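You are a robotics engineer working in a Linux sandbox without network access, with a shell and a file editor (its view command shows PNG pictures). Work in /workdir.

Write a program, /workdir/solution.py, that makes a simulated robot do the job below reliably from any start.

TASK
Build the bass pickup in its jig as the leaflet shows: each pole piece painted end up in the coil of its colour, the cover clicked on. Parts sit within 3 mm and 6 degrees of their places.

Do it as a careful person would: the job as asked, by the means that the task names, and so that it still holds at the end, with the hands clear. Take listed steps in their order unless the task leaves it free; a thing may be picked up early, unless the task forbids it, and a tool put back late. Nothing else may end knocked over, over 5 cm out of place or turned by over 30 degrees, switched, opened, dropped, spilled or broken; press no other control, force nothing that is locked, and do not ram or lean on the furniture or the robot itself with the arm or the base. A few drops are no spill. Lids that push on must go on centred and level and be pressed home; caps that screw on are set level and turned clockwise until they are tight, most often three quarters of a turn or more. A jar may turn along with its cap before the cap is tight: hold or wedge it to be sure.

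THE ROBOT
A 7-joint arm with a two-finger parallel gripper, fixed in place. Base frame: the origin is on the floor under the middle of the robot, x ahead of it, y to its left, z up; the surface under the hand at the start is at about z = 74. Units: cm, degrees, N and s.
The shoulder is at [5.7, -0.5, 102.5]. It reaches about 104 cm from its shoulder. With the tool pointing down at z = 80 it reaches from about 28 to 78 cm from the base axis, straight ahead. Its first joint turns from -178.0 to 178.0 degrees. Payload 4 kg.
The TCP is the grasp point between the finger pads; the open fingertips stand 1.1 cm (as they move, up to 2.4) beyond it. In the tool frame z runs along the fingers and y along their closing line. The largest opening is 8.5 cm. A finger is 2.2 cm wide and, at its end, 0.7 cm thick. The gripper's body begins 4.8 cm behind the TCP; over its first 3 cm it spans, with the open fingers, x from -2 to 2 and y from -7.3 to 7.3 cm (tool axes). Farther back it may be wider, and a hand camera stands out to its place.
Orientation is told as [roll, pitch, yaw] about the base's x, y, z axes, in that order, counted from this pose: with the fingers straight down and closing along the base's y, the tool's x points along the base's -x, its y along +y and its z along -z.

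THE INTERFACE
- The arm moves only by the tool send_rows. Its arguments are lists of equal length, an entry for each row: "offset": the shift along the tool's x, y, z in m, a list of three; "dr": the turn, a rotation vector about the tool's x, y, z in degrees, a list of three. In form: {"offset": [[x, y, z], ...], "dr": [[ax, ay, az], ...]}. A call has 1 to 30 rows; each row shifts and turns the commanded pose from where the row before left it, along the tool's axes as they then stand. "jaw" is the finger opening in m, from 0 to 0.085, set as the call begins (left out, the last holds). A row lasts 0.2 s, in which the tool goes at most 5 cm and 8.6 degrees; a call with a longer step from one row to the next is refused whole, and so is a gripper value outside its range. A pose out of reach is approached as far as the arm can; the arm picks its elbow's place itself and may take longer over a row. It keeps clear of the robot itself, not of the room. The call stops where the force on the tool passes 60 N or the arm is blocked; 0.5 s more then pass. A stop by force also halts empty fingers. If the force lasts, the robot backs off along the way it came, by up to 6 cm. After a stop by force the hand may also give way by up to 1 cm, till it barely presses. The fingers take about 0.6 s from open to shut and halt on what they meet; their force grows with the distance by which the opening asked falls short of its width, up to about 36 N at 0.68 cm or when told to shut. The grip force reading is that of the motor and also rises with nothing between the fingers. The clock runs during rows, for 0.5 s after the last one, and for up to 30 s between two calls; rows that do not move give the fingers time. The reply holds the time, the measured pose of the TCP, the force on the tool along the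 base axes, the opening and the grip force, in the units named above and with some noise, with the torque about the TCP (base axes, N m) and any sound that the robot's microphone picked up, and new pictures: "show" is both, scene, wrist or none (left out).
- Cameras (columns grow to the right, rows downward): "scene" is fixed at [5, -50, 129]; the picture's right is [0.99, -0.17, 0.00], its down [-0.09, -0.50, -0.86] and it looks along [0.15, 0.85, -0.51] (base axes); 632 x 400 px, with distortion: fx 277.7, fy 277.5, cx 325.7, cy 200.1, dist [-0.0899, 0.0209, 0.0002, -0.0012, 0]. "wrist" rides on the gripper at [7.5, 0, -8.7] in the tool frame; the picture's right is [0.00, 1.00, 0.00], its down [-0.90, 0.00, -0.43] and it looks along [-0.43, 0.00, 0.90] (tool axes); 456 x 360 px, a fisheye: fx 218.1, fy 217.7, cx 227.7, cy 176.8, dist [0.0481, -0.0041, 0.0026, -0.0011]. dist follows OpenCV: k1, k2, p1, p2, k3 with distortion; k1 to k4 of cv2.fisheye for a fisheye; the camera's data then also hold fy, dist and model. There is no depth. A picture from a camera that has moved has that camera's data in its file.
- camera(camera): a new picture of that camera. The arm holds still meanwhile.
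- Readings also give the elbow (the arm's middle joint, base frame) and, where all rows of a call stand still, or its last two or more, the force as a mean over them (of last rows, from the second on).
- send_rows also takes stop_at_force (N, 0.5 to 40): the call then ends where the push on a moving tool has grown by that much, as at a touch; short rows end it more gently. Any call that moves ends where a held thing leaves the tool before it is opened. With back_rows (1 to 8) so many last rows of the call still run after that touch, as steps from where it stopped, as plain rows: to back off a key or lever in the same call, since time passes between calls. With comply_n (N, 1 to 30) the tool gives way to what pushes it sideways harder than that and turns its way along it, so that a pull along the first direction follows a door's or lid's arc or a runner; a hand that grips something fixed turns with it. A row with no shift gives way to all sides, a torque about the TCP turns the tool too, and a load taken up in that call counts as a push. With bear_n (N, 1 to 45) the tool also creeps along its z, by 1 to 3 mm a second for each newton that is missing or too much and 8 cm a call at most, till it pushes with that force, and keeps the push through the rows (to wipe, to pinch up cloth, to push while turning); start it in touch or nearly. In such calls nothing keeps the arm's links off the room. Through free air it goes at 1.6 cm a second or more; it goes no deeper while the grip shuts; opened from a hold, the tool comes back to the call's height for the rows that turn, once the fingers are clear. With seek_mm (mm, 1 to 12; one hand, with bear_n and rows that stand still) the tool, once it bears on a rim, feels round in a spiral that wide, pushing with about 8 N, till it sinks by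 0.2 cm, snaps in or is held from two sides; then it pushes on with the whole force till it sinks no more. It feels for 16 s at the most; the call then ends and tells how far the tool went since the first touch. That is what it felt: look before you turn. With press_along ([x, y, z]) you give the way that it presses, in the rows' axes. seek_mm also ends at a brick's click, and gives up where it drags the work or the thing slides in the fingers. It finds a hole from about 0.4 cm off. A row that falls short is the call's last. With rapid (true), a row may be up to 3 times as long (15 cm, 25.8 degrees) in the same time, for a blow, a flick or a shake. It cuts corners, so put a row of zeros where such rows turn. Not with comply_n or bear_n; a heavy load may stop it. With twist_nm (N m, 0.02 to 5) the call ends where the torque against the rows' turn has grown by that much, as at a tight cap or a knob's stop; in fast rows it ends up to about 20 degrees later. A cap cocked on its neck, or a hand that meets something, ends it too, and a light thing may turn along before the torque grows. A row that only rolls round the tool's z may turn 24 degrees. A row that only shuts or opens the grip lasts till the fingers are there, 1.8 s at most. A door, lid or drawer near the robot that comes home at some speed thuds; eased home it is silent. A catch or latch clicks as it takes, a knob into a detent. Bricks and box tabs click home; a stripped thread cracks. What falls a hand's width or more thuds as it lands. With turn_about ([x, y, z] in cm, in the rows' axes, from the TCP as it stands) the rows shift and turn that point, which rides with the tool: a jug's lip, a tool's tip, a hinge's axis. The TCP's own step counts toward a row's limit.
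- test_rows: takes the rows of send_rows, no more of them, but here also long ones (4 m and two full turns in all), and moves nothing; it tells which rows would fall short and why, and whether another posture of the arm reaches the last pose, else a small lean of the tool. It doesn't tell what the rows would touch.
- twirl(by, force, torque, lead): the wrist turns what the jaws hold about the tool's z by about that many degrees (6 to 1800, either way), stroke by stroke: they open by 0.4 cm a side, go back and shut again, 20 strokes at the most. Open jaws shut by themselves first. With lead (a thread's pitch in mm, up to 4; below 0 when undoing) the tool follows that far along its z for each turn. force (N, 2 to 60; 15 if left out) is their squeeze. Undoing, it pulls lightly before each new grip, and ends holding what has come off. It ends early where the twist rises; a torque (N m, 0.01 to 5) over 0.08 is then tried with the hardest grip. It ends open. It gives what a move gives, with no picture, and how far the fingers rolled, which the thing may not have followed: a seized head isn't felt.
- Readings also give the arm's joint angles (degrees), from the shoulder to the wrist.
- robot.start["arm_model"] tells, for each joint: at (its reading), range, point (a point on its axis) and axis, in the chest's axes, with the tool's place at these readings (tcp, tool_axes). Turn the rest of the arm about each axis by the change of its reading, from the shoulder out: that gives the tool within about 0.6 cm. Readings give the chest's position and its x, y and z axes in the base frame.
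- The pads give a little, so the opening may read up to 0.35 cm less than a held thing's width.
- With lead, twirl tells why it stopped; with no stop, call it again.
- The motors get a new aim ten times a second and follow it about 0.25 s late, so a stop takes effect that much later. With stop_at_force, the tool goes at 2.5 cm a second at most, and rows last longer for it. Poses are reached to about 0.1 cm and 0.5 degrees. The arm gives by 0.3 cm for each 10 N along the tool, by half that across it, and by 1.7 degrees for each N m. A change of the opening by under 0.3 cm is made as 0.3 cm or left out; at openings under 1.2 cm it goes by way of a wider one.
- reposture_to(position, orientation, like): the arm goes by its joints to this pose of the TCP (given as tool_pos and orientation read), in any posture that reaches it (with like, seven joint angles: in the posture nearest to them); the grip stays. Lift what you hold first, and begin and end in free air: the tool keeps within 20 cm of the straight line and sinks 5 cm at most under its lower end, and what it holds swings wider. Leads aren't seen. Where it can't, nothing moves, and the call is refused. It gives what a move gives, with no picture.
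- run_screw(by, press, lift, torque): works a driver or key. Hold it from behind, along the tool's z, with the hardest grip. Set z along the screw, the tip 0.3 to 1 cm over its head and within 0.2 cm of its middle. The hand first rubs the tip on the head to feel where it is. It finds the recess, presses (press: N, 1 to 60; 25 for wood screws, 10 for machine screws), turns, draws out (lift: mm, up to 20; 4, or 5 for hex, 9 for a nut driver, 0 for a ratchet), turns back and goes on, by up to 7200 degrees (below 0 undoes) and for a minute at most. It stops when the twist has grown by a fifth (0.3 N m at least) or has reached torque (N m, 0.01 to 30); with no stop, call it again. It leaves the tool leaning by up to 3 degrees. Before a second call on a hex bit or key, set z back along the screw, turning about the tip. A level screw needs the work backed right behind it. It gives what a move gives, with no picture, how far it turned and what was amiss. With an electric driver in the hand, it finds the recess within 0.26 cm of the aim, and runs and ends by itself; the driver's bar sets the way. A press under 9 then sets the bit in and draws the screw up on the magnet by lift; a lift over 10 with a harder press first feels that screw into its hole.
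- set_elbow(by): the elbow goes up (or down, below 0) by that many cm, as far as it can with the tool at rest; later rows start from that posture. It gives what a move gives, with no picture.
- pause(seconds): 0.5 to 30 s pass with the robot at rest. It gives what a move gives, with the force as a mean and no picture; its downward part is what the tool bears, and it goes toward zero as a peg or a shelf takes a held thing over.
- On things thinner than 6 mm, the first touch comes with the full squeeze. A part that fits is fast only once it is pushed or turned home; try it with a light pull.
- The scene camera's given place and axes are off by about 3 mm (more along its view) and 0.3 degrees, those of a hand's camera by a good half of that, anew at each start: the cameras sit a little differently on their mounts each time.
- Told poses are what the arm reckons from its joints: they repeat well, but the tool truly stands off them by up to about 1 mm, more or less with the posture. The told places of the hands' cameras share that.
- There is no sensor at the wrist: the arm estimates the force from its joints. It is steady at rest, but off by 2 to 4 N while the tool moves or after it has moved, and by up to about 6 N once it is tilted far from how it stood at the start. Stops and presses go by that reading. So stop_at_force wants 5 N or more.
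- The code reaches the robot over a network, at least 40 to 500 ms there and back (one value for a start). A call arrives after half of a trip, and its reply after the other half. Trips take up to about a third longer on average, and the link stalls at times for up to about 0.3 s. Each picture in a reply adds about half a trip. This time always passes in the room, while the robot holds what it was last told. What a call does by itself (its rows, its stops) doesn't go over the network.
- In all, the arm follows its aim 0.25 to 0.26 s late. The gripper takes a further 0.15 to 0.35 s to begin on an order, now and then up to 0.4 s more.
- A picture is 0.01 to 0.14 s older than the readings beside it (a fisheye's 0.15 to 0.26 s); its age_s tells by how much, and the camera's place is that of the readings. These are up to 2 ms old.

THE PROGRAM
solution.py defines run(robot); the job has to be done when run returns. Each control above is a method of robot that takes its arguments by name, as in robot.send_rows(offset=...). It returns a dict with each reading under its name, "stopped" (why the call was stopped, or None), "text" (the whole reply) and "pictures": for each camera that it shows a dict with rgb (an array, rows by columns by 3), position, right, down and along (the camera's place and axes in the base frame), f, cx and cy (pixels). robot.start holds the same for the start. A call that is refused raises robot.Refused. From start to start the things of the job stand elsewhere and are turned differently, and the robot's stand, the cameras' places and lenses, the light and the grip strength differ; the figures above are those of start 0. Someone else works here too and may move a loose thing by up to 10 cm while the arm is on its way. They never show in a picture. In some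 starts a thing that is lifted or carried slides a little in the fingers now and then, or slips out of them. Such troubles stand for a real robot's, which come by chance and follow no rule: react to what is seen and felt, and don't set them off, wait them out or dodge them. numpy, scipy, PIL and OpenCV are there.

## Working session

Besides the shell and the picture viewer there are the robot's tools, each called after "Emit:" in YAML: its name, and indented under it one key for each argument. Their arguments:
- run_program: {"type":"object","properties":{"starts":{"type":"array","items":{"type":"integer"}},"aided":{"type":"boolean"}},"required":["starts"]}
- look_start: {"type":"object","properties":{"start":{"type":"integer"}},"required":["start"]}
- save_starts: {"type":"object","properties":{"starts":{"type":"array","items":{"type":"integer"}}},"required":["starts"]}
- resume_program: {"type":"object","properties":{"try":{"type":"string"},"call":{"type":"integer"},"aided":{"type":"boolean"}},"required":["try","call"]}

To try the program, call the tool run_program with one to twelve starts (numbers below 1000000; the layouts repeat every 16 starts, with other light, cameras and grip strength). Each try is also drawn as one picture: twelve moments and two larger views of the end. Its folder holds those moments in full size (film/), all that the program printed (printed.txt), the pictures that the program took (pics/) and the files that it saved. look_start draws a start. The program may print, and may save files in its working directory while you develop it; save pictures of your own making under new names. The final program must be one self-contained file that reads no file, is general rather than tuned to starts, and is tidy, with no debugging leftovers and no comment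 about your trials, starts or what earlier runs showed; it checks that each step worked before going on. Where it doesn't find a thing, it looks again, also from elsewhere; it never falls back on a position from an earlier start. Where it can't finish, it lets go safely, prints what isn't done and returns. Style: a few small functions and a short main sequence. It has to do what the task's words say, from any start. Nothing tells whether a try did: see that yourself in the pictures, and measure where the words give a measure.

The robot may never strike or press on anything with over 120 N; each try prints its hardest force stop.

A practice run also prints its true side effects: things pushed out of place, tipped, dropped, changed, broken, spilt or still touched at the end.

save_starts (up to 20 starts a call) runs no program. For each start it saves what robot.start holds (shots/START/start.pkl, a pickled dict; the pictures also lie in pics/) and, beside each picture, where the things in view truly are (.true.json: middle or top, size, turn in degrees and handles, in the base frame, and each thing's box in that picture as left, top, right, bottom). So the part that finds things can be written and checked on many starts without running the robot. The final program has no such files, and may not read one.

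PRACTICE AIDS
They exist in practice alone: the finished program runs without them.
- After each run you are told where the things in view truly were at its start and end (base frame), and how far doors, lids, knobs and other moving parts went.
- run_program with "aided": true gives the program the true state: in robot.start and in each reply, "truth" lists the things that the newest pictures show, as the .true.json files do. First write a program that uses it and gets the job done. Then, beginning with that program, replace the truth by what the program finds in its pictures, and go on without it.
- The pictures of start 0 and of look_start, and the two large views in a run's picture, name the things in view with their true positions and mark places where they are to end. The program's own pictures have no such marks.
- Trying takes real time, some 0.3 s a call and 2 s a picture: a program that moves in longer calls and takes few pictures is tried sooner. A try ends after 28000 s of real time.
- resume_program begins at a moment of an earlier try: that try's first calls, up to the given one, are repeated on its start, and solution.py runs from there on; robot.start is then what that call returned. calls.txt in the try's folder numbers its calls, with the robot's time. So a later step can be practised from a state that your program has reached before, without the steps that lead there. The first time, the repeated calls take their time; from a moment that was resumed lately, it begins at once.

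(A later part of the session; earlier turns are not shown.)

```bash
cd /workdir/dev && cat -n sol.py | sed -n 470,920p
```

```text
   470	
   471	def measure_plate(arm, places, part):
   472	    shot = arm.view(places[part][:3, 3], 90, 6.5, 6.5)
   473	    pose, share = fit([shot], part, search(shot, part, frame(places[part][:3, 3]), 3)[0], (.3, .3, .1, 0, 0, 3))
   474	    far_side_first = pose @ frame(turn=(0, 0, 0 if pose[0, 1] > 0 else 180))
   475	    return far_side_first if share > .7 else None
   476	
   477	
   478	def measure_loose(arm, places, part):
   479	    """A coil's or the cover's pose, however it leans, from above and from either side of it."""
   480	    spot, spread = places[part][:2, 3], (.5, .5, .6, 12, 6, 4)
   481	    shot = arm.view(np.r_[spot, TABLE + 3], 180, 6.5, 10)
   482	    planes = [frame((*spot, TABLE + height)) for height in np.arange(1.4, 6.4, .7)]
   483	    pose, share = best_fit([shot], part, [search(shot, part, plane, 10, far_end(places))[0] for plane in planes], spread)
   484	    if share > .5:
   485	        shots = [arm.view(pose[:3, 3] + side * pose[:3, 1] * (1, 1, 0), 180) for side in (-4, 4)]
   486	        pose, share = best_fit(shots, part, [pose], spread)
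   487	    return pose if share > .6 else None
   488	
   489	
   490	def measure_rack(arm, places, part):
   491	    """The rack's pose; its poles' painted ends, seen from all round, also calibrate the camera."""
   492	    guess = search(arm.view(places[part][:3, 3], 180, 5, 8), part, frame(places[part][:3, 3]), 6)[0]
   493	    plane = frame((*guess[:2, 3], RACK_TOP))
   494	    shots = [arm.view(plane[:3, 3], *view) for view in ((90, 1.5, 6.5), (180, 1.5, 6.5), (180, 7, 6.5), (270, 1.5, 6.5))]
   495	    seen = [(shot, dot, k) for shot in shots for tone in (RED, BLUE) for dot in dots(shot, tone, plane, 9)
   496	            for k, top in enumerate(rack_tops(guess)) if norm(dot - top) < 1.2]
   497	
   498	    def poses(change):
   499	        return frame(change[:3] * .2, change[3:6] * .2), guess @ frame((*change[6:8], 0), (0, 0, 3 * change[8]))
   500	
   501	    def misses(change):
   502	        mount, rack = poses(change)
   503	        tops = rack_tops(rack) + np.pad(.1 * change[9:].reshape(-1, 2), ((0, 0), (0, 1)))
   504	        return np.r_[change, 4 * np.ravel([shot.project(tops[k], shot.told @ mount) - shot.project(dot) for shot, dot, k in seen])]
   505	
   506	    best = least_squares(misses, np.zeros(9 + 2 * len(RACK_HOLES)), loss='soft_l1')
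   507	    if len(seen) < 16 or best.fun.std() > 4:
   508	        return None
   509	    arm.mount, rack = poses(best.x)
   510	    return rack
   511	
   512	
   513	def far_end(places):
   514	    """The x beyond which the leaflet stands, whose drawings look like the parts."""
   515	    return places[PLATE][0, 3] + 13 if PLATE in places else np.inf
   516	
   517	
   518	def rack_tops(rack):
   519	    return apply(rack, [(x, y, RACK_TOP - rack[2, 3]) for x, y in RACK_HOLES])
   520	
   521	
   522	def seat_of(places, part):
   523	    """Where a coil or the cover is to end."""
   524	    return places[PLATE] @ frame((0, {BLUE_COIL: ROW_Y, RED_COIL: -ROW_Y, COVER: 0}[part], part.size[2]))
   525	
   526	
   527	def solids_in(places, but=None):
   528	    """What stands on the bench, as (part, pose) pairs."""
   529	    jig = [(Part('jig', size, 0), places[PLATE] @ frame(place)) for size, place in JIG]
   530	    leaflet = (Part('leaflet', (60, 120), 0), frame((*places[PLATE][:2, 3] + (15, 0), TABLE), (0, -54, 0)))
   531	    return jig + [leaflet] + [(part, pose) for part, pose in places.items() if part is not but]
   532	
   533	
   534	def is_seated(places, part):
   535	    if part not in (BLUE_COIL, RED_COIL, COVER):
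   536	        return False
   537	    ends = [(x * part.size[0] / 2, 0, 0) for x in (-1, 1)]
   538	    return norm(np.sort(apply(inv(seat_of(places, part)) @ places[part], ends), axis=0) - ends, axis=1).max() < .4
   539	
   540	
   541	# Handling
   542	
   543	def intrusion(tool, opening, solids):
   544	    """How deep the hand would reach into the bench or into solids."""
   545	    boxes = finger_boxes(opening) + [((-4, 4), (-7.3, 7.3), (-8, -4.8)), ((4, 9.5), (-2.5, 2.5), (-11, -6.5))]
   546	    points = [point for box in boxes for point in product(*map(np.linspace, *zip(*box), (3, 4, 9)))]
   547	    return depth_in(solids, apply(tool, points)).max()
   548	
   549	
   550	def best_grip(arm, grips, solids):
   551	    """The best of grips given as (cost, tool pose, opening), once the want of room or reach is added to their cost."""
   552	    best = (np.inf, None, None)
   553	    for cost, tool, opening in sorted(grips, key=itemgetter(0)):
   554	        if cost < min(best[0], 60) and 30 < yaw_and_lean(tool)[0] < 330 and arm.reaches(lifted(tool)):
   555	            cost += 100 * max(intrusion(tool, opening, solids) + .2, 0)
   556	            best = min(best, (cost, tool, opening), key=itemgetter(0))
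   557	    return best
   558	
   559	
   560	def side_grips(part, pose):
   561	    """Ways to grip a coil or the cover by its long sides; the squarer, the less they cost."""
   562	    skews = np.r_[np.linspace(0, -np.degrees(np.arcsin(pose[2, 1])), 4), np.divide((-35, -18, 18, 35), part.size[1])]
   563	    pitches = (0, -5, 5, -10, 10, -15, 15, -22, 22, -30, 30)
   564	    for flip, shift, pitch, skew, play in product((0, 180), (0, -1, 1, -2, 2), pitches, skews, (1.2, .7)):
   565	        tool = pose @ frame((shift, 0, -GRIP_DEPTH[part]), (skew, pitch, 0)) @ hand((0, 0, tip_depth(part.size[1])), flip)
   566	        cost = 3 * abs(shift) + abs(pitch) + 1.5 * abs(skew) - 4 * play + abs(yaw_and_lean(tool)[0] - 150) / 60
   567	        yield cost, tool, part.size[1] + play
   568	
   569	
   570	def pole_grips(middle, axis):
   571	    """Ways to grip a stray pole from above; the squarer and the fuller, the less they cost."""
   572	    heading = np.degrees(np.arctan2(axis[1], axis[0]))
   573	    leans = [(0, 0), *(lean for tilt in (-20, -10, 10, 20) for lean in ((tilt, 0), (0, tilt)))]
   574	    for yaw, lean in product(np.arange(0, 360, 22.5), leans):
   575	        over = hand(middle, heading + yaw, lean)
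   576	        x, y, z = axis @ over[:3, :3]
   577	        line = np.linspace(-.5, .5, 21) * POLE_LENGTH
   578	        for shift, depth, play in product((0, -.5, .5, -1, 1), (.6, .75, .9), (1.1, .6)):
   579	            tip = depth - pole_span(z) / 2
   580	            touch = np.count_nonzero((abs(line * x - shift) < 1.1) & (line * z < tip - .1)) / 10
   581	            cost = 40 * abs(y) * np.sqrt(abs(1 - y * y)) + 3 * abs(y) + norm(lean) / 4 + 2 * abs(shift) - 4 * play
   582	            if touch > .3:
   583	                yield (cost - 12 * min(touch, 1.2) - 15 * depth, over @ frame((shift, 0, tip - tip_depth(pole_span(y)))),
   584	                       pole_span(y) + play)
   585	
   586	
   587	def close_on(arm, tool, least, most):
   588	    """Go down to a pose and grip; lets go again unless the width of what is held lies in this range."""
   589	    start, opening = arm.aim, arm.opening
   590	    arm.move(tool, step=.3, stop_at_force=8)
   591	    if norm((arm.pose - tool)[:3, 3]) < .3:
   592	        arm.jaws(0)
   593	        if least < arm.opening < most:
   594	            return True
   595	        arm.jaws(opening)
   596	    arm.move(start)
   597	    return False
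   598	
   599	
   600	def pushes(arm, part, pose, axis, side):
   601	    """Ways to set the fingertips behind one side of a coil or the cover, given like grips."""
   602	    back, opening = pose[:3, axis] * side, .4 * part.size[1 - axis]
   603	    tips = apply(pose, (0, 0, .8 - part.size[2])) + back * (part.size[axis] / 2 + 2.3)
   604	    for flip, lean, higher in product((0, 180), range(0, 42, 3), (0, .3)):
   605	        tool = hand(tips, flip + np.degrees(np.arctan2(back[1], back[0])), arm.outward(tips) * lean)
   606	        yield lean / 3 + 10 * higher + abs(yaw_and_lean(tool)[0] - 180) / 60, raised(tool @ frame((0, 0, -tip_depth(opening))), higher), opening
   607	
   608	
   609	def shove(arm, part, pose, solids):
   610	    """Push a coil or the cover a little way, to where it is best gripped."""
   611	    plans = []
   612	    for axis, side in product((0, 1), (1, -1)):
   613	        way = np.r_[-side * unit(pose[:2, axis]), 0]
   614	        cost, tool, opening = best_grip(arm, pushes(arm, part, pose, axis, side), solids)
   615	        underside = apply(frame(SHOVE * way) @ pose, grid(.5, .25) * part.size + (0, 0, .3 - part.size[2]))
   616	        cost += best_grip(arm, side_grips(part, frame(SHOVE * way) @ pose), solids)[0]
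   617	        cost += 100 * max(depth_in(solids, underside).max(), 0) + 4 * way[:2] @ arm.outward(pose[:3, 3])
   618	        plans.append((cost, tool, opening, way))
   619	    cost, tool, opening, way = min(plans, key=itemgetter(0))
   620	    if cost == np.inf:
   621	        raise Unfinished(f'the {part.name} is out of reach')
   622	    if not arm.travel(raised(tool, HOVER), jaw=opening / 100, rest=1):
   623	        if arm.move(tool, step=.3, stop_at_force=6):
   624	            arm.move(raised(arm.aim, .2))
   625	        arm.move(frame((SHOVE + 1) * way) @ arm.aim, step=.5, stop_at_force=8)
   626	        arm.move(frame((0, 0, HOVER) - way / 2) @ arm.aim, step=1)
   627	
   628	
   629	def pick_loose(arm, places, part):
   630	    """Take up a coil or the cover. Gives its pose in the tool frame, or None if it is not held."""
   631	    pose, solids = locate(arm, places, part, measure_loose), solids_in(places, part)
   632	    cost, tool, opening = best_grip(arm, side_grips(part, pose), solids)
   633	    if cost < 20:
   634	        shot = arm.look(tool @ frame((0, 0, -HOVER)), opening)
   635	        now, share = best_fit([shot], part, [pose], (.3, .3, .05, 1, 1, 2))
   636	        if share < .6 or norm((now - pose)[:3, 3]) > 1:
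   637	            return None
   638	        if close_on(arm, now @ inv(pose) @ tool, part.size[1] - .4, part.size[1] + .45):
   639	            return inv(arm.pose) @ now
   640	    shove(arm, part, pose, solids)
   641	    return None
   642	
   643	
   644	def insert(arm, held, seat, entry, release):
   645	    """Lower a held part into its seat, feeling for the way in if it catches.
   646	
   647	    entry and release are the heights over the seat at which it can catch and at which it can be let go.
   648	    """
   649	    tool = seat @ inv(held)
   650	    arm.move(raised(tool, entry + .35), step=1, rest=1)
   651	    if arm.move(raised(tool, release), step=.06, stop_at_force=5) and arm.pose[2, 3] > tool[2, 3] + release + .15:
   652	        arm.move(arm.aim, rest=2, bear_n=5, seek_mm=4)
   653	    height = arm.pose[2, 3] - tool[2, 3]
   654	    if height < release - .15:
   655	        arm.move(raised(arm.aim, release - height), step=.2)
   656	    return height < release + .2
   657	
   658	
   659	def carry_in(arm, places, part, held, entry):
   660	    """Bring a held coil or cover to its seat and let go. Tells whether it is then seen to sit there."""
   661	    seat, solids = seat_of(places, part), solids_in(places, part)
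   662	    seat = seat @ frame(turn=(0, 0, 0 if (seat @ inv(held))[1, 0] < 0 else 180))
   663	    arm.move(arm.aim @ frame((0, 0, -HOVER)), step=1)
   664	    for _ in range(3):
   665	        shot = arm.look(raised(seat, entry + 1.2) @ inv(held)) if arm.holds(part) else None
   666	        if not arm.holds(part):
   667	            break
   668	        guesses = [shot.tool @ held, search(shot, part, shot.tool @ held, 1.5, yaws=[0])[0]]
   669	        pose, share = best_fit([shot], part, guesses, (.4, .2, .4, 6, 6, 2))
   670	        if share > .5:
   671	            held = inv(shot.tool) @ pose
   672	        heights = (h for h in np.arange(.35, entry, .05) if intrusion(raised(seat, h) @ inv(held), arm.opening, solids) < 0)
   673	        if insert(arm, held, seat, entry, next(heights, entry)):
   674	            break
   675	    places[part], kept = arm.pose @ held, arm.holds(part)
   676	    let_go(arm)
   677	    return kept and inspect(arm, places, part)
   678	
   679	
   680	def inspect(arm, places, part):
   681	    """Whether a coil or the cover is seen to sit in its seat."""
   682	    seat = seat_of(places, part)
   683	    shot = arm.view(seat[:3, 3], 90, 5.5, 5.5)
   684	    pose, share = fit([shot], part, search(shot, part, seat, 1.5)[0], (.3, .3, .5, 3, 5, 3))
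   685	    if share > .5:
   686	        places[part] = pose
   687	    return share > .5 and is_seated(places, part)
   688	
   689	
   690	def let_go(arm):
   691	    arm.jaws(min(arm.opening + .9, 8.5))
   692	    arm.move(raised(arm.aim, 2), step=1)
   693	
   694	
   695	def set_down(arm, tool):
   696	    """Put what is held down on the bench, with the tool at this pose."""
   697	    if not (arm.move(raised(arm.aim, HOVER), step=1) or arm.travel(raised(tool, .7), rest=1)):
   698	        arm.move(tool, step=.1, stop_at_force=5)
   699	    let_go(arm)
   700	
   701	
   702	# Poles that go astray
   703	
   704	def watch(arm, places):
   705	    """Pictures of the bench round the jig and the rack, always from the same spots."""
   706	    spots = ((-1, 0), (-1, 11), (-1, 22), (-14, 22), (-14, 11), (-14, 0))
   707	    return [arm.look(hand((*places[PLATE][:2, 3] + spot, TABLE + 14), 180, (20, 0)), 8.5) for spot in spots]
   708	
   709	
   710	def changed_spots(arm, places, before, tops):
   711	    """The places where something small has appeared since the pictures before, poles with these tops aside."""
   712	    after = watch(arm, places)
   713	    for shot, top, down in product(after, tops, (0, .4, .8, 1.3)):
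   714	        if down < 1 or top[2] < RACK_TOP + .5:
   715	            cv2.circle(shot.free, np.int32(shot.project(top - (0, 0, down)).round()).tolist(), 6, 0, -1)
   716	    votes, spots = [], []
   717	    for height in (.5, 1.1, 2, 2.6, 3.1, 3.8, 4.8, 5.4):
   718	        plane = frame((*places[PLATE][:2, 3] + (0, 8), TABLE + height))
   719	        change = sum(difference(old, new, plane) for old, new in zip(before, after))
   720	        spots.append(apply(plane, grid(24, .15)))
   721	        small = cv2.GaussianBlur(change, (0, 0), 2.7) - np.maximum(cv2.GaussianBlur(change, (0, 0), 13), 0)
   722	        votes.append(small * (depth_in(solids_in(places), spots[-1]) < -.3))
   723	    votes, spots = np.ravel(votes), np.reshape(spots, (-1, 3))
   724	    while votes.max() > .6:
   725	        spot = spots[votes.argmax()]
   726	        yield spot
   727	        votes[norm((spots - spot)[:, :2], axis=1) < 2] = 0
   728	
   729	
   730	def measure_pole(arm, places, coil, guess):
   731	    """The middle of a pole near this place and its axis toward the painted end, or None."""
   732	    solids = solids_in(places)
   733	    shots = [arm.view(guess, yaw, ahead) for yaw, ahead in ((90, -2), (180, 4), (180, 12), (270, -2))]
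   734	    sights = [guess + (0, 0, .5) + np.linspace(.05, .4, 12)[:, None] * (shot.camera[:3, 3] - guess) for shot in shots]
   735	    shots = [shot for shot, sight in zip(shots, sights) if depth_in(solids, sight).max() < 0] or shots
   736	    middle, axis, score = fit_pole(shots, guess, solids)
   737	
   738	    def painted(way):
   739	        end = middle + way * POLE_LENGTH / 2
   740	        return sum(paint(shot, coil.tone, end) for shot in shots if unit(shot.camera[:3, 3] - end) @ way > .3)
   741	
   742	    return (middle, max(axis, -axis, key=painted)) if score > .4 else None
   743	
   744	
   745	def spare_spot(places):
   746	    return np.r_[places[PLATE][:2, 3] + (-13.5, 10.5), TABLE]
   747	
   748	
   749	def move_pole(arm, places, middle, axis, tops):
   750	    """Bring a stray pole to the spare spot; if it is there, turn it a quarter turn toward upright."""
   751	    there = norm((middle - spare_spot(places))[:2]) < 3
   752	    level = frame(middle, (0, 0, np.degrees(np.arctan2(-axis[0], axis[1]))))
   753	    if there and abs(axis[1]) > .8:
   754	        level[2, 3] = TABLE + POLE_WIDTH / 2
   755	        tool, opening, turn = level @ hand((0, .5, -.33), 90, (0, -55)) @ frame((1.1, 0, -tip_depth(POLE_WIDTH))), 2.2, 90
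   756	    elif there and axis[2] < -.8:
   757	        level = frame(middle)
   758	        tool, opening, turn = level @ hand((0, 0, .3 + tip_depth(POLE_WIDTH)), 90), 2.2, -55
   759	    else:
   760	        solids = solids_in(places) + [(POLE, frame(top)) for top in tops if norm((top - middle)[:2]) > .9]
   761	        (_, tool, opening), turn = best_grip(arm, pole_grips(middle, axis), solids), 0
   762	        if tool is None:
   763	            raise Unfinished('a pole has rolled out of reach')
   764	    carry = min((frame(spare_spot(places), (0, 0, yaw)) @ frame(turn=(turn, 0, 0)) @ inv(level) for yaw in (0, 180)),
   765	                key=lambda carry: norm(yaw_and_lean(carry @ tool)[0] - yaw_and_lean(tool)[0] * bool(turn) - 180 * (not turn)))
   766	    goal = raised(carry @ tool, pole_span(carry[2, :3] @ axis) / 2 + .05)
   767	    arm.travel(raised(tool, HOVER), jaw=opening / 100, rest=1)
   768	    if close_on(arm, tool, .6, opening):
   769	        set_down(arm, raised(goal, max(intrusion(goal, opening, []) + .1, 0)))
   770	
   771	
   772	def stand_up(arm, places, coil, before, tops):
   773	    """Find a stray pole and stand it on the spare spot, painted end up. Gives its top, or None."""
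   774	    for _ in range(TRIES):
   775	        found = (measure_pole(arm, places, coil, spot) for spot in islice(changed_spots(arm, places, before, tops), 4))
   776	        middle, axis = next(filter(None, found), (None, None))
   777	        if middle is None:
   778	            break
   779	        if norm((middle - spare_spot(places))[:2]) < 3 and axis[2] > .9:
   780	            return np.r_[middle[:2], TABLE + POLE_LENGTH]
   781	        move_pole(arm, places, middle, axis, tops)
   782	    return None
   783	
   784	
   785	# The steps of the leaflet
   786	
   787	def mount_coil(arm, places, coil):
   788	    for _ in range(TRIES):
   789	        held = pick_loose(arm, places, coil)
   790	        if held is not None and carry_in(arm, places, coil, held, 1.):
   791	            return
   792	    raise Unfinished(f'the {coil.name} does not sit on its pins')
   793	
   794	
   795	def next_in_rack(arm, places, coil):
   796	    """The top of the nearest pole of the coil's colour in the rack, or None."""
   797	    for spots in ((), SURVEYS[0]):
   798	        if spots:
   799	            overview(arm, places, spots)
   800	        plane = frame((*places[RACK][:2, 3], RACK_TOP))
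   801	        tops = dots(arm.view(plane[:3, 3], 180, 5, 6.5), coil.tone, plane, 8)
   802	        if tops:
   803	            return min(tops, key=itemgetter(0))
   804	    return None
   805	
   806	
   807	def pick_pole(arm, coil, top):
   808	    """Take up an upright pole. Gives the pose of its top in the tool frame, or None if it was missed."""
   809	    grips = [frame(top) @ hand((0, 0, -.75), 180, (lean, 0)) @ frame((0, 0, -tip_depth(POLE_WIDTH))) for lean in range(0, 30, 2)]
   810	    tool = next((grip for grip in grips if arm.reaches(lifted(grip))), grips[-1])
   811	    tops = dots(arm.look(raised(tool, HOVER), 2.4), coil.tone, frame(top), .6)
   812	    if len(tops) != 1 or not close_on(arm, frame(tops[0] - top) @ tool, .6, 1.4):
   813	        return None
   814	    held = inv(arm.pose) @ frame(tops[0])
   815	    held[1, 3] = 0
   816	    return held
   817	
   818	
   819	def set_pole(arm, places, held, top):
   820	    """Bring a held pole to its hole; if it will not go in, stand it on the spare spot."""
   821	    arm.move(raised(arm.aim, HOVER), step=1)
   822	    for _ in range(2):
   823	        if not arm.holds(POLE) or arm.travel(raised(frame(top), 2.4) @ inv(held), rest=1) or insert(arm, held, frame(top), 1.4, .8):
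   824	            return let_go(arm)
   825	    return set_down(arm, frame(spare_spot(places) + (0, 0, POLE_LENGTH)) @ inv(held))
   826	
   827	
   828	def pole_tops(places, coil):
   829	    """Where the tops of a coil's poles are to end, from the rack's side on."""
   830	    holes = apply(places[coil], [(x, 0, 0) for x in POLE_X])
   831	    return [np.r_[hole[:2], places[PLATE][2, 3] + POLE_LENGTH] for hole in sorted(holes, key=lambda hole: -hole[1])]
   832	
   833	
   834	def filled_holes(arm, places, coil):
   835	    """The tops of the poles that show in a coil, and those of the poles that it lacks."""
   836	    aslant, above = (arm.view(seat_of(places, coil)[:3, 3], 180, ahead, 5.5) for ahead in (0, 6.5))
   837	    places[coil] = fit([above], coil, seat_of(places, coil), (.2, .2, 0, 0, 0, 2))[0]
   838	    full, empty = [], []
   839	    for top in pole_tops(places, coil):
   840	        (full if shows_end(above, coil, top) and shows_end(aslant, coil, top) else empty).append(top)
   841	    return full, empty
   842	
   843	
   844	def fill_coil(arm, places, coil, before, tops):
   845	    """Set poles till each hole of the coil shows one. tops are those of the other poles; gives the new ones."""
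   846	    (full, empty), astray = filled_holes(arm, places, coil), False
   847	    for _ in range(len(POLE_X) + TRIES):
   848	        top = stand_up(arm, places, coil, before, tops + full) if astray else None
   849	        top = next_in_rack(arm, places, coil) if top is None else top
   850	        held = None if top is None else pick_pole(arm, coil, top)
   851	        astray = top is None
   852	        if held is not None:
   853	            set_pole(arm, places, held, empty[0])
   854	            count = len(full)
   855	            full, empty = filled_holes(arm, places, coil)
   856	            astray = len(full) <= count
   857	        if not empty:
   858	            return full
   859	    raise Unfinished(f'a pole is missing in the {coil.name}')
   860	
   861	
   862	def press_cover(arm, places):
   863	    """Push on the cover's long edges, beside the poles, harder and harder. Tells whether it snapped."""
   864	    tool, arm.heard = seat_of(places, COVER) @ hand((0, 0, tip_depth(4.1)), 180), ''
   865	    arm.travel(raised(tool, 1.5), jaw=.041, rest=2)
   866	    arm.move(tool, step=.1, stop_at_force=6)
   867	    for _ in range(22):
   868	        if 'snap' in arm.heard or arm.reply['ft_force'][2] > 48:
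   869	            break
   870	        arm.move(raised(arm.aim, -.2), rest=2)
   871	    arm.move(raised(tool, 2.5), step=.5)
   872	    return 'snap' in arm.heard
   873	
   874	
   875	def mount_cover(arm, places):
   876	    for _ in range(TRIES):
   877	        held = pick_loose(arm, places, COVER)
   878	        if held is not None and carry_in(arm, places, COVER, held, 1.4):
   879	            if not (press_cover(arm, places) or press_cover(arm, places)):
   880	                print('The cover was pressed home, but no click was heard.')
   881	            if inspect(arm, places, COVER) or 'snap' in arm.heard:
   882	                return
   883	    raise Unfinished('the cover is not on')
   884	
   885	
   886	def run(robot):
   887	    arm, places = Arm(robot), {}
   888	    try:
   889	        arm.home()
   890	        overview(arm, places, SURVEYS[0])
   891	        locate(arm, places, RACK, measure_rack)
   892	        locate(arm, places, PLATE, measure_plate)
   893	        for coil in (BLUE_COIL, RED_COIL):
   894	            mount_coil(arm, places, coil)
   895	        before = watch(arm, places)
   896	        tops = list(rack_tops(places[RACK]))
   897	        for coil in (BLUE_COIL, RED_COIL):
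   898	            tops += fill_coil(arm, places, coil, before, tops)
   899	        mount_cover(arm, places)
   900	    except (Unfinished, robot.Refused) as trouble:
   901	        print('Not finished:', trouble)
   902	    arm.move(raised(arm.aim, 8))
```

```bash
cd /workdir/dev && cat trace.py; cat brief.py; cat ../mk; ls; ls ..; ls ../tries 2>/dev/null | tail -20
```

```text
# ---- development trace ----
import pickle as _pk, sys as _sys, time as _time
_LOG = []; _OUT = open('trace.txt', 'w')
def _p(*a): print(*a, file=_OUT); _OUT.flush()
def _d(T):
    return '(%.2f %.2f %.2f yaw %.1f tilt %.1f)' % (*T[:3, 3], np.degrees(np.arctan2(T[1, 0], T[0, 0])), np.degrees(np.arccos(min(abs(T[2, 2]), 1))))
def _s(x):
    if isinstance(x, Part): return x.name
    if isinstance(x, np.ndarray): return _d(x) if x.shape == (4, 4) else str(np.round(x, 2).tolist())
    if isinstance(x, tuple): return ' '.join(_s(v) for v in x)
    if isinstance(x, (float, np.floating)): return '%.2f' % x
    return str(x) if isinstance(x, (bool, np.bool_, int, str, type(None))) else ''
def _wrap(name):
    f = globals().get(name)
    if f is None: return
    def g(*a, **k):
        r = f(*a, **k)
        _p('   ', name, ' '.join(x.name for x in a if isinstance(x, Part)), '->', _s(r))
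        return r
    globals()[name] = g
for _n in 'fit shove best_grip close_on pick_loose insert carry_in inspect pick_pole measure_rack fit_pole measure_pole stand_up search'.split(): _wrap(_n)
class _Spy:
    def __init__(self, robot): self._r = robot; self.start = robot.start; self.Refused = robot.Refused; _LOG.append(robot.start)
    def __getattr__(self, n):
        f = getattr(self._r, n)
        def g(**k):
            fr = _sys._getframe(1); names = []
            while fr and fr.f_code.co_name != 'run':
                if fr.f_code.co_name not in ('move', 'g', 'travel', '<listcomp>', '<genexpr>'): names.append(fr.f_code.co_name)
                fr = fr.f_back
            w = _LOG[-1].get('width', 9); kind = 'pole' if .7 < w < 1.2 else 'coil' if 1.8 < w < 2.3 else 'cover' if 4.7 < w < 5.3 else None
            far = n == 'send_rows' and norm(np.sum(k['offset'], 0)) > .07 and _LOG[-1].get('finger_force', 0) > 10 and {'set_pole', 'carry_in'} & set(names)
            if far and _CAP.get(kind, 0) > 0 and _RNG.random() < _INJECT.get(kind, 0):
                _CAP[kind] -= 1
                moving = int((norm(k['offset'], axis=1) > 1e-6).sum()); cut = _RNG.uniform(0, .85) * moving; i = int(cut); fr = cut - i
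                O, D = np.array(k['offset']), np.array(k['dr'])
                f(offset=np.r_[O[:i], O[i:i + 1] * fr].tolist(), dr=np.r_[D[:i], D[i:i + 1] * fr].tolist())
                f(offset=np.r_[O[i:i + 1] * (1 - fr), O[i + 1:]].tolist(), dr=np.r_[D[i:i + 1] * (1 - fr), D[i + 1:]].tolist(), jaw=min(w / 100 + .02, .085))
                r = f(offset=[[0, 0, 0]] * 4, dr=[[0, 0, 0]] * 4, jaw=0, **({'show': k['show']} if 'show' in k else {}))
                r['stopped'] = 'injected drop'
            else:
                r = f(**k)
            r['tag'] = '<'.join(names[:3]); _LOG.append(r)
            if 'tool_pos' in r:
                extra = [l[:110] for l in r['text'].split('\n') if l.split(':')[0] not in ('time', 'tool_pos', 'orientation', 'ft_force', 'mean force', 'moment', 'width', 'finger_force', 'joint angles', 'elbow', "joints allow a turn about the tool's z of", 'chest position', 'chest axes')]
                _p(len(_LOG) - 1, r['tag'], 'P' * bool(r.get('pictures')), r['tool_pos'], r['orientation'], 'F', r['ft_force'], 'w', r['width'], 't', r['time'], *extra)
            return r
        return g
_run = run
def run(robot):
    global _RNG
    _RNG = np.random.default_rng(int(robot.start['pictures']['wrist']['rgb'].sum()))
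    try: _run(_Spy(robot))
    finally:
        _pk.dump(_LOG, open('log.pkl', 'wb'))
        ev = [(i, r['tag'].split('<')[0], str(r['stopped']).split(': ')[-1][:28]) for i, r in enumerate(_LOG) if r.get('stopped') and not (r['tag'].startswith(('insert', 'press')) and 'left' not in r['stopped'])]
        print('seeks', sum('since the first touch' in r.get('text', '') for r in _LOG), 'sounds', [(i, v) for i, r in enumerate(_LOG) for k, v in r.items() if k == 'heard'], ev, 'cpu %.0f' % _time.process_time())
import sys,pickle,glob,numpy as np
run=glob.glob('/workdir/runs/*'+sys.argv[1])[-1] if '_' in sys.argv[1] else sorted(glob.glob('/workdir/runs/*_start'+sys.argv[1]))[-1]
L=pickle.load(open(run+'/log.pkl','rb')); a,b=(int(sys.argv[2]),int(sys.argv[3])) if len(sys.argv)>3 else (0,9999)
notes={}; k=0
for l in open(run+'/trace.txt'):
    if l[0].isdigit(): k=int(l.split()[0])
    else: notes.setdefault(k,[]).append(l.strip())
prev=[]; pend={}
for i,r in enumerate(L[:b+1]):
    for t in r.get('truth',[]):
        if any(w in t['name'] for w in ('p coil','cover','pole p')):
            n=(t['name'].replace('pickup ','').replace(' tipped pole piece','P'),np.array(t['centre']),t['yaw'],t['tilt'])
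            if not any(n[0]==p[0] and np.linalg.norm(n[1]-p[1])<.25 and abs(n[3]-p[3])<6 for p in prev[-40:]):
                prev.append(n); pend[n[0]]=n
    ns=[n for n in notes.get(i,[]) if n.split()[0] not in ('fit','search','fit_pole','carry_in') or '-v' in sys.argv]
    if (ns or r.get('stopped') or r.get('heard') or r.get('tag','').startswith('jaws<let_go')) :
        if i>=a: print(i,r.get('tag','')[:24],*r.get('tool_pos',()),'w',r.get('width'),str(r['stopped'] or '').replace('stopped in ','')[:30],r.get('heard',''),'|',' ; '.join(ns),*[f'[{n[0]} {n[1].tolist()} {n[2]:.0f} t{n[3]}]' for n in pend.values()])
        pend={}
#!/bin/bash
cd /workdir; (cat dev/sol.py dev/trace.py; echo "_INJECT = dict($1); _CAP = dict(${2:-pole=4, coil=3, cover=2})") > solution.py; python3 -m py_compile solution.py; rm -rf __pycache__
allshow.py
base.py
brief.py
c1.py
cdrop.py
cfar.py
core.py
d1.py
d2.py
d3.py
d4.py
d5.py
drops.py
dropset.py
e1.py
e2.py
e3.py
ed.py
ev.py
judge.py
mont.py
p1.py
p2.py
replay.py
s1.py
showlog.py
slides.py
sol.py
sol_v1.py
sol_v2.py
t1.py
t10.py
t11.py
t2.py
t3.py
t4.py
t5.py
t6.py
t7.py
t8.py
t9.py
trace.py
vis.py
dev
mk
pics
runs
shots
solution.py
start0
```

```bash
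cd /workdir/dev && python3 brief.py 97 | head -80
```

```text
10 look<view<measure_rack 66.7 18.38 83.42 w 8.53   | measure_rack pole rack -> (66.30 19.47 75.50 yaw 84.7 tilt 0.0) [red coil [60.1, -13.3, 75.1] 174 t26] [redP [69.1, 17.2, 75.8] -95 t0] [blue coil [58.5, -21.3, 75.5] 35 t0] [blueP [68.7, 13.2, 75.8] -95 t0] [cover [73.4, -17.7, 75.6] -30 t0]
14 look<view<measure_loose 51.32 -18.01 83.39 w 8.53   | best_grip  -> -3.72 (58.57 -21.29 78.19 yaw 34.6 tilt 0.7) 3.32
18 jaws<close_on<pick_loose 58.58 -21.24 78.25 w 2.08   | close_on  -> True ; pick_loose blue coil -> (0.01 0.04 1.85 yaw -0.0 tilt 0.3)
21 look<carry_in<mount_coil 64.3 -8.47 83.37 w 0.0 row 13: the held thing left th  |  [blue coil [63.6, -11.3, 75.6] -1 t36]
23 jaws<let_go<carry_in 64.31 -8.47 83.37 w 1.0   | 
27 look<view<measure_loose 58.98 -8.26 83.37 w 8.48   | best_grip  -> 32.60 (65.67 -12.98 77.48 yaw -3.9 tilt 40.3) 3.32 ; best_grip  -> 47.79 (70.09 -11.49 77.61 yaw -1.0 tilt 0.0) 0.85 ; best_grip  -> 69.35 (55.30 -12.48 78.09 yaw -8.9 tilt 32.7) 3.32 ; best_grip  -> 0.02 (57.36 -11.27 78.95 yaw -1.0 tilt 0.0) 0.85 ; best_grip  -> 14.00 (67.72 -12.73 78.11 yaw -3.6 tilt 31.8) 3.32 ; best_grip  -> 3.42 (63.72 -8.50 79.94 yaw 85.3 tilt 6.0) 3.28 ; best_grip  -> -4.35 (63.42 -18.65 77.88 yaw -1.0 tilt 32.5) 3.32 ; best_grip  -> 86.47 (63.49 -14.23 76.41 yaw 85.3 tilt 0.0) 3.28 ; best_grip  -> 148.88 (62.29 -5.37 78.47 yaw -2.4 tilt 1.3) 3.32
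32 shove<pick_loose<mount_c 63.16 -15.01 82.5 w 3.32   | shove blue coil -> None ; pick_loose blue coil -> None
36 look<view<measure_loose 59.1 -8.39 83.37 w 8.53   | best_grip  -> 28.54 (65.89 -13.01 77.57 yaw -1.1 tilt 40.9) 3.32 ; best_grip  -> 45.67 (70.11 -11.51 77.71 yaw -1.1 tilt 0.0) 0.85 ; best_grip  -> 59.48 (55.61 -11.23 78.57 yaw -3.8 tilt 3.5) 3.32 ; best_grip  -> 0.02 (57.38 -11.27 79.05 yaw -1.1 tilt 0.0) 0.85 ; best_grip  -> 6.63 (67.73 -12.75 78.21 yaw -3.7 tilt 31.9) 3.32 ; best_grip  -> 2.42 (63.86 -8.53 80.06 yaw 85.2 tilt 3.0) 3.28 ; best_grip  -> -4.35 (63.43 -18.66 77.99 yaw -1.1 tilt 32.5) 3.32 ; best_grip  -> 85.87 (63.50 -14.24 76.52 yaw 85.2 tilt 0.0) 3.28 ; best_grip  -> 138.45 (62.31 -5.38 78.57 yaw -2.5 tilt 1.2) 3.32
41 shove<pick_loose<mount_c 63.34 -15.05 82.62 w 3.25   | shove blue coil -> None ; pick_loose blue coil -> None
45 look<view<measure_loose 59.09 -8.39 83.39 w 8.53   | best_grip  -> 29.72 (65.68 -12.99 77.55 yaw -4.0 tilt 40.5) 3.32 ; best_grip  -> 47.68 (70.11 -11.49 77.70 yaw -1.0 tilt 0.0) 0.85 ; best_grip  -> 64.37 (55.60 -11.23 78.52 yaw -3.7 tilt 3.8) 3.32 ; best_grip  -> 0.02 (57.38 -11.27 78.98 yaw -1.0 tilt 0.0) 0.85 ; best_grip  -> 9.22 (67.72 -12.74 78.15 yaw -3.7 tilt 32.0) 3.32 ; best_grip  -> 2.42 (63.85 -8.52 80.02 yaw 85.4 tilt 3.0) 3.28 ; best_grip  -> -4.34 (63.45 -18.66 77.94 yaw -1.0 tilt 32.6) 3.32 ; best_grip  -> 86.83 (63.52 -14.22 76.47 yaw 85.4 tilt 0.0) 3.28 ; best_grip  -> 143.30 (62.27 -5.37 78.52 yaw -2.4 tilt 1.0) 3.32
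50 shove<pick_loose<mount_c 63.45 -15.04 82.58 w 3.28   | shove blue coil -> None ; pick_loose blue coil -> None
54 look<view<measure_loose 59.08 -8.26 83.38 w 8.53   | best_grip  -> 39.23 (65.86 -12.97 77.36 yaw -1.0 tilt 40.4) 3.32 ; best_grip  -> 48.47 (70.06 -11.49 77.48 yaw -1.0 tilt 0.0) 0.85 ; best_grip  -> 70.26 (55.49 -12.47 78.02 yaw -6.2 tilt 31.4) 3.32 ; best_grip  -> 0.02 (57.34 -11.26 78.87 yaw -1.0 tilt 0.0) 0.85 ; best_grip  -> 17.80 (67.91 -12.71 78.01 yaw -1.0 tilt 32.1) 3.32 ; best_grip  -> 4.42 (63.94 -8.51 80.13 yaw 85.1 tilt 0.0) 3.28 ; best_grip  -> -4.35 (63.39 -18.62 77.79 yaw -1.0 tilt 32.1) 3.32 ; best_grip  -> 86.21 (63.45 -14.23 76.33 yaw 85.1 tilt 0.0) 3.28 ; best_grip  -> 158.19 (62.28 -5.36 78.37 yaw -2.4 tilt 1.5) 3.32
59 shove<pick_loose<mount_c 63.4 -14.95 82.61 w 3.32   | shove blue coil -> None ; pick_loose blue coil -> None
```

```bash
cd /workdir/dev && cat showlog.py; grep -n "" ../runs/022_start97/trace.txt | sed -n 55,100p | cut -c1-260; python3 showlog.py 022_start97 25,26,27 0,0,456,360 1 3
```

```text
import sys; sys.path.insert(0,'/workdir/dev')
from vis import *
from PIL import ImageDraw
run=sys.argv[1]; idx=[int(i) for i in sys.argv[2].split(',')]
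crop=tuple(map(int,sys.argv[3].split(','))) if len(sys.argv)>3 else (0,0,456,360)
sc=float(sys.argv[4]) if len(sys.argv)>4 else 1; cols=int(sys.argv[5]) if len(sys.argv)>5 else 4
L=logs(run); ims=[]
for i in idx:
    a=L[i]['pictures']['wrist']['rgb']; a=(255*(a/255.)**.8).astype(np.uint8)
    im=Image.fromarray(a).crop(crop); im=im.resize((int(im.width*sc),int(im.height*sc)),Image.BICUBIC).rotate(180); ImageDraw.Draw(im).text((3,3),str(i),fill=(255,255,0)); ims.append(im)
w,h=ims[0].size; M=Image.new('RGB',(w*cols,h*((len(ims)+cols-1)//cols)))
for k,im in enumerate(ims): M.paste(im,((k%cols)*w,(k//cols)*h))
M.save('/tmp/m1.png')
55:    fit blue coil -> (57.01 -22.40 76.35 yaw 34.7 tilt 1.0) 0.63
56:    fit blue coil -> (60.17 -20.22 76.36 yaw 34.7 tilt 0.6) 0.62
57:    best_grip  -> -3.72 (58.57 -21.29 78.19 yaw 34.6 tilt 0.7) 3.32
58:15 look<pick_loose<mount_coil  [58.53, -21.29, 83.28] [0.5, 0.3, -145.6] F [0.3, -0.8, -0.3] w 8.53 t 50.9
59:16 look<pick_loose<mount_coil P [58.62, -21.22, 80.7] [0.4, 0.1, -145.5] F [-0.4, 0.0, -0.6] w 3.35 t 52.7
60:    fit blue coil -> (58.61 -21.26 76.39 yaw 34.5 tilt 0.4) 1.00
61:    fit blue coil -> (58.62 -21.26 76.40 yaw 34.5 tilt 0.1) 1.00
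62:    fit blue coil -> (57.03 -22.35 76.38 yaw 34.6 tilt 0.5) 0.67
63:    fit blue coil -> (60.20 -20.18 76.38 yaw 34.5 tilt 0.5) 0.67
64:17 close_on<pick_loose<mount_coil  [58.56, -21.23, 78.23] [-0.2, 0.1, -145.5] F [0.2, 0.1, 0.1] w 3.35 t 55.2
65:18 jaws<close_on<pick_loose  [58.58, -21.24, 78.25] [-0.2, 0.1, -145.5] F [0.3, 0.2, 0.4] w 2.08 t 57.0
66:    close_on  -> True
67:    pick_loose blue coil -> (0.01 0.04 1.85 yaw -0.0 tilt 0.3)
68:19 carry_in<mount_coil  [58.62, -21.28, 80.76] [-0.2, 0.1, -145.5] F [0.3, -0.5, -0.8] w 2.08 t 58.3
69:20 look<carry_in<mount_coil  [58.57, -21.22, 83.3] [-0.3, 0.1, -145.5] F [0.3, -1.1, -0.6] w 2.08 t 59.0
70:21 look<carry_in<mount_coil  [64.3, -8.47, 83.37] [-0.3, 0.2, 131.6] F [-0.5, -1.2, 0.0] w 0.0 t 62.0 stopped in row 13: the held thing left the tool; the commanded pose is now the measured one
71:22 look<carry_in<mount_coil P [64.31, -8.47, 83.37] [-0.3, 0.2, 131.6] F [-0.5, -1.0, -0.2] w 0.0 t 63.1
72:23 jaws<let_go<carry_in  [64.31, -8.47, 83.37] [-0.3, 0.2, 131.6] F [-0.5, -0.9, -0.2] w 1.0 t 64.9
73:24 let_go<carry_in<mount_coil  [64.3, -8.48, 85.36] [-0.3, 0.2, 131.6] F [-0.7, -0.4, 0.2] w 1.0 t 66.1
74:    carry_in blue coil -> False
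75:25 look<view<measure_loose P [57.82, -8.55, 87.01] [0.0, 0.1, 179.8] F [0.5, -0.8, -0.3] w 8.48 t 68.5
76:    search blue coil -> (63.63 -11.73 75.40 yaw 0.0 tilt 0.0) 0.71
77:    search blue coil -> (63.63 -11.73 76.10 yaw 0.0 tilt 0.0) 0.73
78:    search blue coil -> (63.84 -11.73 76.80 yaw 0.0 tilt 0.0) 0.66
79:    search blue coil -> (63.84 -11.51 77.50 yaw 0.0 tilt 0.0) 0.61
80:    search blue coil -> (62.14 0.57 78.20 yaw 90.0 tilt 0.0) 0.58
81:    search blue coil -> (62.14 0.15 78.90 yaw 90.0 tilt 0.0) 0.58
82:    search blue coil -> (62.35 -0.49 79.60 yaw 90.0 tilt 0.0) 0.61
83:    search blue coil -> (62.57 -0.91 80.30 yaw 90.0 tilt 0.0) 0.55
84:    fit blue coil -> (63.76 -11.68 76.40 yaw -1.1 tilt 31.1) 0.91
85:    fit blue coil -> (63.76 -11.68 76.40 yaw -1.1 tilt 31.1) 0.91
86:    fit blue coil -> (63.76 -11.68 76.41 yaw -1.1 tilt 31.2) 0.91
87:    fit blue coil -> (63.76 -11.68 76.41 yaw -1.1 tilt 31.2) 0.91
88:    fit blue coil -> (62.41 -0.11 79.24 yaw 90.1 tilt 5.8) 0.42
89:    fit blue coil -> (62.42 -0.11 79.27 yaw 90.1 tilt 5.7) 0.44
90:    fit blue coil -> (62.43 -0.17 79.38 yaw 90.2 tilt 3.6) 0.43
91:    fit blue coil -> (62.47 -0.50 79.63 yaw 89.5 tilt 0.9) 0.44
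92:    fit blue coil -> (63.77 -11.68 76.41 yaw -1.1 tilt 31.3) 0.91
93:    fit blue coil -> (61.84 -11.66 76.48 yaw -1.1 tilt 31.2) 0.61
94:    fit blue coil -> (65.68 -11.71 76.25 yaw -1.8 tilt 33.0) 0.61
95:26 look<view<measure_loose P [58.49, -15.09, 83.37] [0.2, 0.0, -179.8] F [0.3, 1.1, -0.2] w 8.48 t 71.3
96:27 look<view<measure_loose P [58.98, -8.26, 83.37] [0.1, 0.0, -180.0] F [0.0, -1.2, -0.6] w 8.48 t 72.7
97:    fit blue coil -> (63.77 -11.70 76.35 yaw -1.0 tilt 32.5) 0.94
98:    fit blue coil -> (63.77 -11.70 76.35 yaw -1.0 tilt 32.5) 0.94
99:    fit blue coil -> (61.86 -11.66 76.52 yaw -1.0 tilt 31.7) 0.61
100:    fit blue coil -> (65.68 -11.74 76.16 yaw -1.1 tilt 33.3) 0.63
```

View /tmp/m1.png

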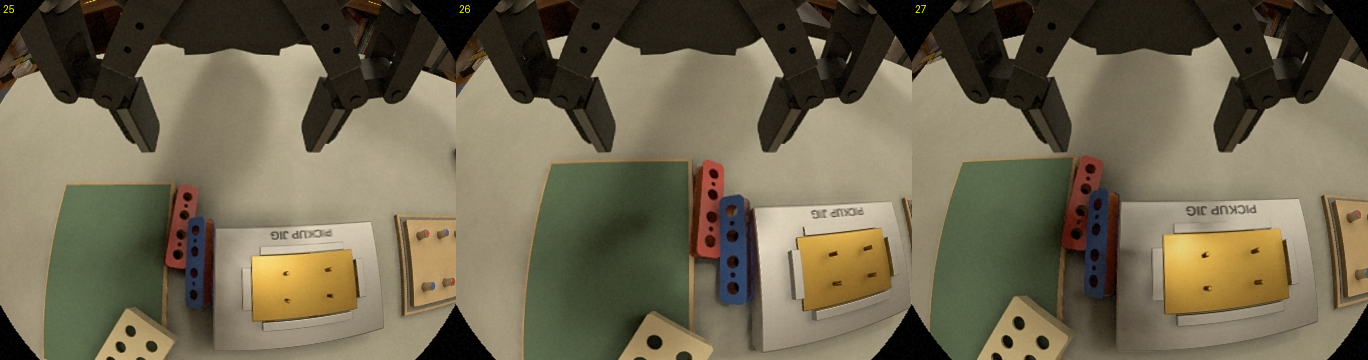

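```bash
cd /workdir/dev && grep -n "^2[89] \|^3[0-2] " ../runs/022_start97/trace.txt | cut -c1-260; python3 brief.py 103 | cut -c1-330
```

```text
110:28 shove<pick_loose<mount_coil  [63.74, -8.47, 83.31] [6.0, -0.4, -94.6] F [-0.1, -0.4, 0.2] w 8.48 t 79.9
111:29 shove<pick_loose<mount_coil  [63.74, -8.5, 82.48] [6.0, -0.4, -94.6] F [0.0, 1.0, -1.0] w 3.32 t 81.4
112:30 shove<pick_loose<mount_coil  [63.7, -8.54, 79.95] [5.9, -0.4, -94.6] F [0.9, -0.5, 0.4] w 3.32 t 83.7
113:31 shove<pick_loose<mount_coil  [63.15, -15.53, 79.99] [5.9, -0.3, -94.6] F [2.1, 0.1, -1.6] w 3.32 t 87.1
114:32 shove<pick_loose<mount_coil  [63.16, -15.01, 82.5] [6.0, -0.4, -94.6] F [-0.9, -0.2, -0.5] w 3.32 t 88.2
10 look<view<measure_rack 61.16 7.56 83.37 w 8.51   | measure_rack pole rack -> (61.00 9.01 75.50 yaw 90.0 tilt 0.0) [red coil [53.5, -31.5, 75.5] -94 t0] [redP [64.0, 7.0, 75.8] -90 t0] [blue coil [59.5, -32.5, 75.5] -86 t0] [blueP [64.0, 3.0, 75.8] -90 t0] [cover [67.0, -32.0, 75.6] -95 t0]
14 look<view<measure_loose 50.55 -32.71 83.18 w 8.51   | best_grip  -> -3.87 (59.51 -32.46 77.96 yaw -85.9 tilt 0.5) 3.32
18 jaws<close_on<pick_loose 59.53 -32.47 78.02 w 2.09   | close_on  -> True ; pick_loose blue coil -> (-0.01 0.02 1.85 yaw -180.0 tilt 0.3)
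24 insert<carry_in<mount_co 62.07 -12.0 80.42 w 2.09   | insert  -> True [blue coil [62.1, -12.0, 77.9] -90 t0]
25 jaws<let_go<carry_in 62.08 -12.0 80.45 w 3.04   |  [blue coil [62.1, -12.0, 77.6] -90 t0]
28 look<view<inspect 62.11 -6.43 83.77 w 8.47   | inspect blue coil -> True
34 look<view<measure_loose 44.52 -31.1 83.24 w 8.47   | best_grip  -> -3.74 (53.49 -31.44 77.96 yaw -93.9 tilt 0.1) 3.32
38 jaws<close_on<pick_loose 53.48 -31.39 78.04 w 2.11   | close_on  -> True ; pick_loose red coil -> (0.02 -0.04 1.90 yaw -179.8 tilt 0.2)
44 insert<carry_in<mount_co 59.73 -11.89 80.66 w 2.11   | insert  -> True [red coil [59.8, -12.0, 78.1] -90 t2]
45 jaws<let_go<carry_in 59.67 -11.88 80.56 w 3.04   |  [red coil [59.9, -12.0, 77.6] -90 t0]
48 look<view<inspect 59.83 -6.45 83.62 w 8.47   | inspect red coil -> True
61 jaws<close_on<pick_pole 58.03 11.02 78.62 w 0.97   | close_on  -> True ; pick_pole blue coil -> (0.02 0.00 1.72 yaw 0.3 tilt 0.1)
64 set_pole<fill_coil 62.18 -9.12 83.29 w 0.0 injected drop  |  [blueP [59.0, 6.5, 76.5] -91 t0]
65 jaws<let_go<set_pole 62.19 -9.12 83.29 w 0.99   | 
85 look<view<measure_pole 59.32 8.07 83.0 w 8.47   | measure_pole blue coil -> [58.96, 6.57, 76.56] [-0.03, -0.0, 1.0] ; best_grip  -> -27.05 (58.96 6.57 79.16 yaw -18.4 tilt 0.0) 2.08
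90 jaws<close_on<move_pole 58.96 6.6 79.14 w 0.92   | close_on  -> True
95 set_down<move_pole<stand 47.5 -1.39 78.31 w 0.92 row 5: the force on the tool c  |  [blueP [47.1, -2.4, 75.1] -4 t2]
96 jaws<let_go<set_down 47.5 -1.39 78.31 w 1.8   |  [blueP [47.6, -1.4, 75.0] -8 t0]
115 look<view<measure_pole 47.55 0.41 81.53 w 8.51   | measure_pole blue coil -> [47.57, -1.42, 74.94] [0.02, 0.01, 1.0] ; stand_up blue coil -> [47.57, -1.42, 76.1]
118 look<pick_pole<fill_coil 47.62 -1.4 80.28 w 2.4   | pick_pole blue coil -> None
124 jaws<close_on<pick_pole 64.12 15.08 78.61 w 0.97   | close_on  -> True ; pick_pole blue coil -> (-0.08 0.00 1.71 yaw 0.1 tilt 0.1)
130 insert<set_pole<fill_coi 62.3 -9.01 81.36 w 0.97   | insert  -> True [blueP [62.2, -9.1, 78.6] -90 t2]
131 jaws<let_go<set_pole 62.3 -9.01 81.36 w 1.91   |  [redP [64.0, 7.0, 75.8] -90 t0] [blueP [62.2, -9.1, 77.9] -90 t0]
139 jaws<close_on<pick_pole 64.03 2.98 78.53 w 0.97   | close_on  -> True ; pick_pole blue coil -> (0.03 0.00 1.63 yaw 0.3 tilt 0.1)
142 set_pole<fill_coil 62.29 -11.08 83.2 w 0.0 injected drop  |  [blueP [63.3, -2.1, 74.5] 173 t90]
143 jaws<let_go<set_pole 62.29 -11.08 83.2 w 0.99   | 
163 look<view<measure_pole 47.44 0.45 81.51 w 8.51   | measure_pole blue coil -> [47.54, -1.42, 74.99] [0.01, -0.01, 1.0] ; stand_up blue coil -> [47.54, -1.42, 76.1]
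166 look<pick_pole<fill_coil 47.55 -1.46 80.31 w 2.44   | pick_pole blue coil -> None
189 look<view<measure_pole 47.71 0.45 81.55 w 8.51   | measure_pole blue coil -> [47.6, -1.4, 75.02] [0.01, 0.06, 1.0] ; stand_up blue coil -> [47.6, -1.4, 76.1]
192 look<pick_pole<fill_coil 47.62 -1.4 80.26 w 2.44   | pick_pole blue coil -> None
215 look<view<measure_pole 63.09 -0.3 81.58 w 8.51   | measure_pole blue coil -> [63.24, -2.03, 74.49] [-0.11, -0.99, 0.01] ; best_grip  -> -30.05 (63.24 -2.03 76.67 yaw -96.1 tilt 0.0) 2.06
220 jaws<close_on<move_pole 63.29 -1.96 76.71 w 0.92   | close_on  -> True
225 set_down<move_pole<stand 47.68 -1.35 78.52 w 0.92 row 4: the force on the tool c  |  [blueP [47.8, -1.3, 76.6] -1 t91] [cover [67.0, -32.0, 75.6] -95 t0]
226 jaws<let_go<set_down 47.54 -1.4 78.58 w 1.8   |  [blueP [46.7, -2.3, 75.1] -4 t17]
245 look<view<measure_pole 47.63 0.81 81.53 w 8.51   | measure_pole blue coil -> [47.65, -0.95, 75.11] [0.01, -0.55, -0.84]
250 jaws<close_on<move_pole 47.68 -0.9 77.81 w 0.97   | close_on  -> True [blueP [47.4, -2.5, 75.1] -5 t15]
255 set_down<move_pole<stand 47.55 0.83 76.8 w 0.92 row 6: the force on the tool c  |  [blueP [47.6, 0.0, 75.1] -45 t178] [blue coil [62.2, -12.0, 77.6] -90 t0] [red coil [59.9, -12.0, 77.6] -90 t0]
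256 jaws<let_go<set_down 47.5 0.74 76.82 w 1.85   |  [blueP [50.8, -2.3, 74.5] -5 t90]
275 look<view<measure_pole 47.76 1.84 81.46 w 8.51   | measure_pole blue coil -> [47.58, 0.01, 75.06] [-0.04, 0.04, -1.0]
280 jaws<close_on<move_pole 47.6 -0.05 77.76 w 0.92   | close_on  -> True
286 jaws<let_go<set_down 47.51 0.73 76.65 w 1.8   |  [blueP [47.6, -1.0, 74.5] 0 t90]
305 look<view<measure_pole 50.94 -0.73 81.51 w 8.51   | measure_pole blue coil -> [50.79, -2.23, 74.47] [0.07, 1.0, -0.03] ; best_grip  -> -30.05 (50.79 -2.23 76.67 yaw 86.0 tilt 0.0) 2.06
310 jaws<close_on<move_pole 50.79 -2.3 76.6 w 0.92   | close_on  -> True
315 set_down<move_pole<stand 47.54 -1.45 77.49 w 0.92 row 4: the force on the tool c  |  [blueP [47.6, -1.4, 75.4] 0 t90]
316 jaws<let_go<set_down 47.56 -1.45 77.49 w 1.8   | 
335 look<view<measure_pole 47.97 0.92 81.55 w 8.51   | measure_pole blue coil -> [47.59, -1.42, 75.05] [-0.07, 0.77, -0.63] ; best_grip  -> -26.30 (47.59 -1.42 77.63 yaw -84.8 tilt 0.0) 2.06
340 jaws<close_on<move_pole 47.67 -1.34 77.58 w 0.92   | close_on  -> True
344 jaws<let_go<set_down 47.53 -1.41 77.62 w 1.8   |  [blueP [47.6, -1.5, 76.1] 0 t90]
345 let_go<set_down<move_pol 47.6 -1.37 79.67 w 1.8   | stand_up blue coil -> None
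```

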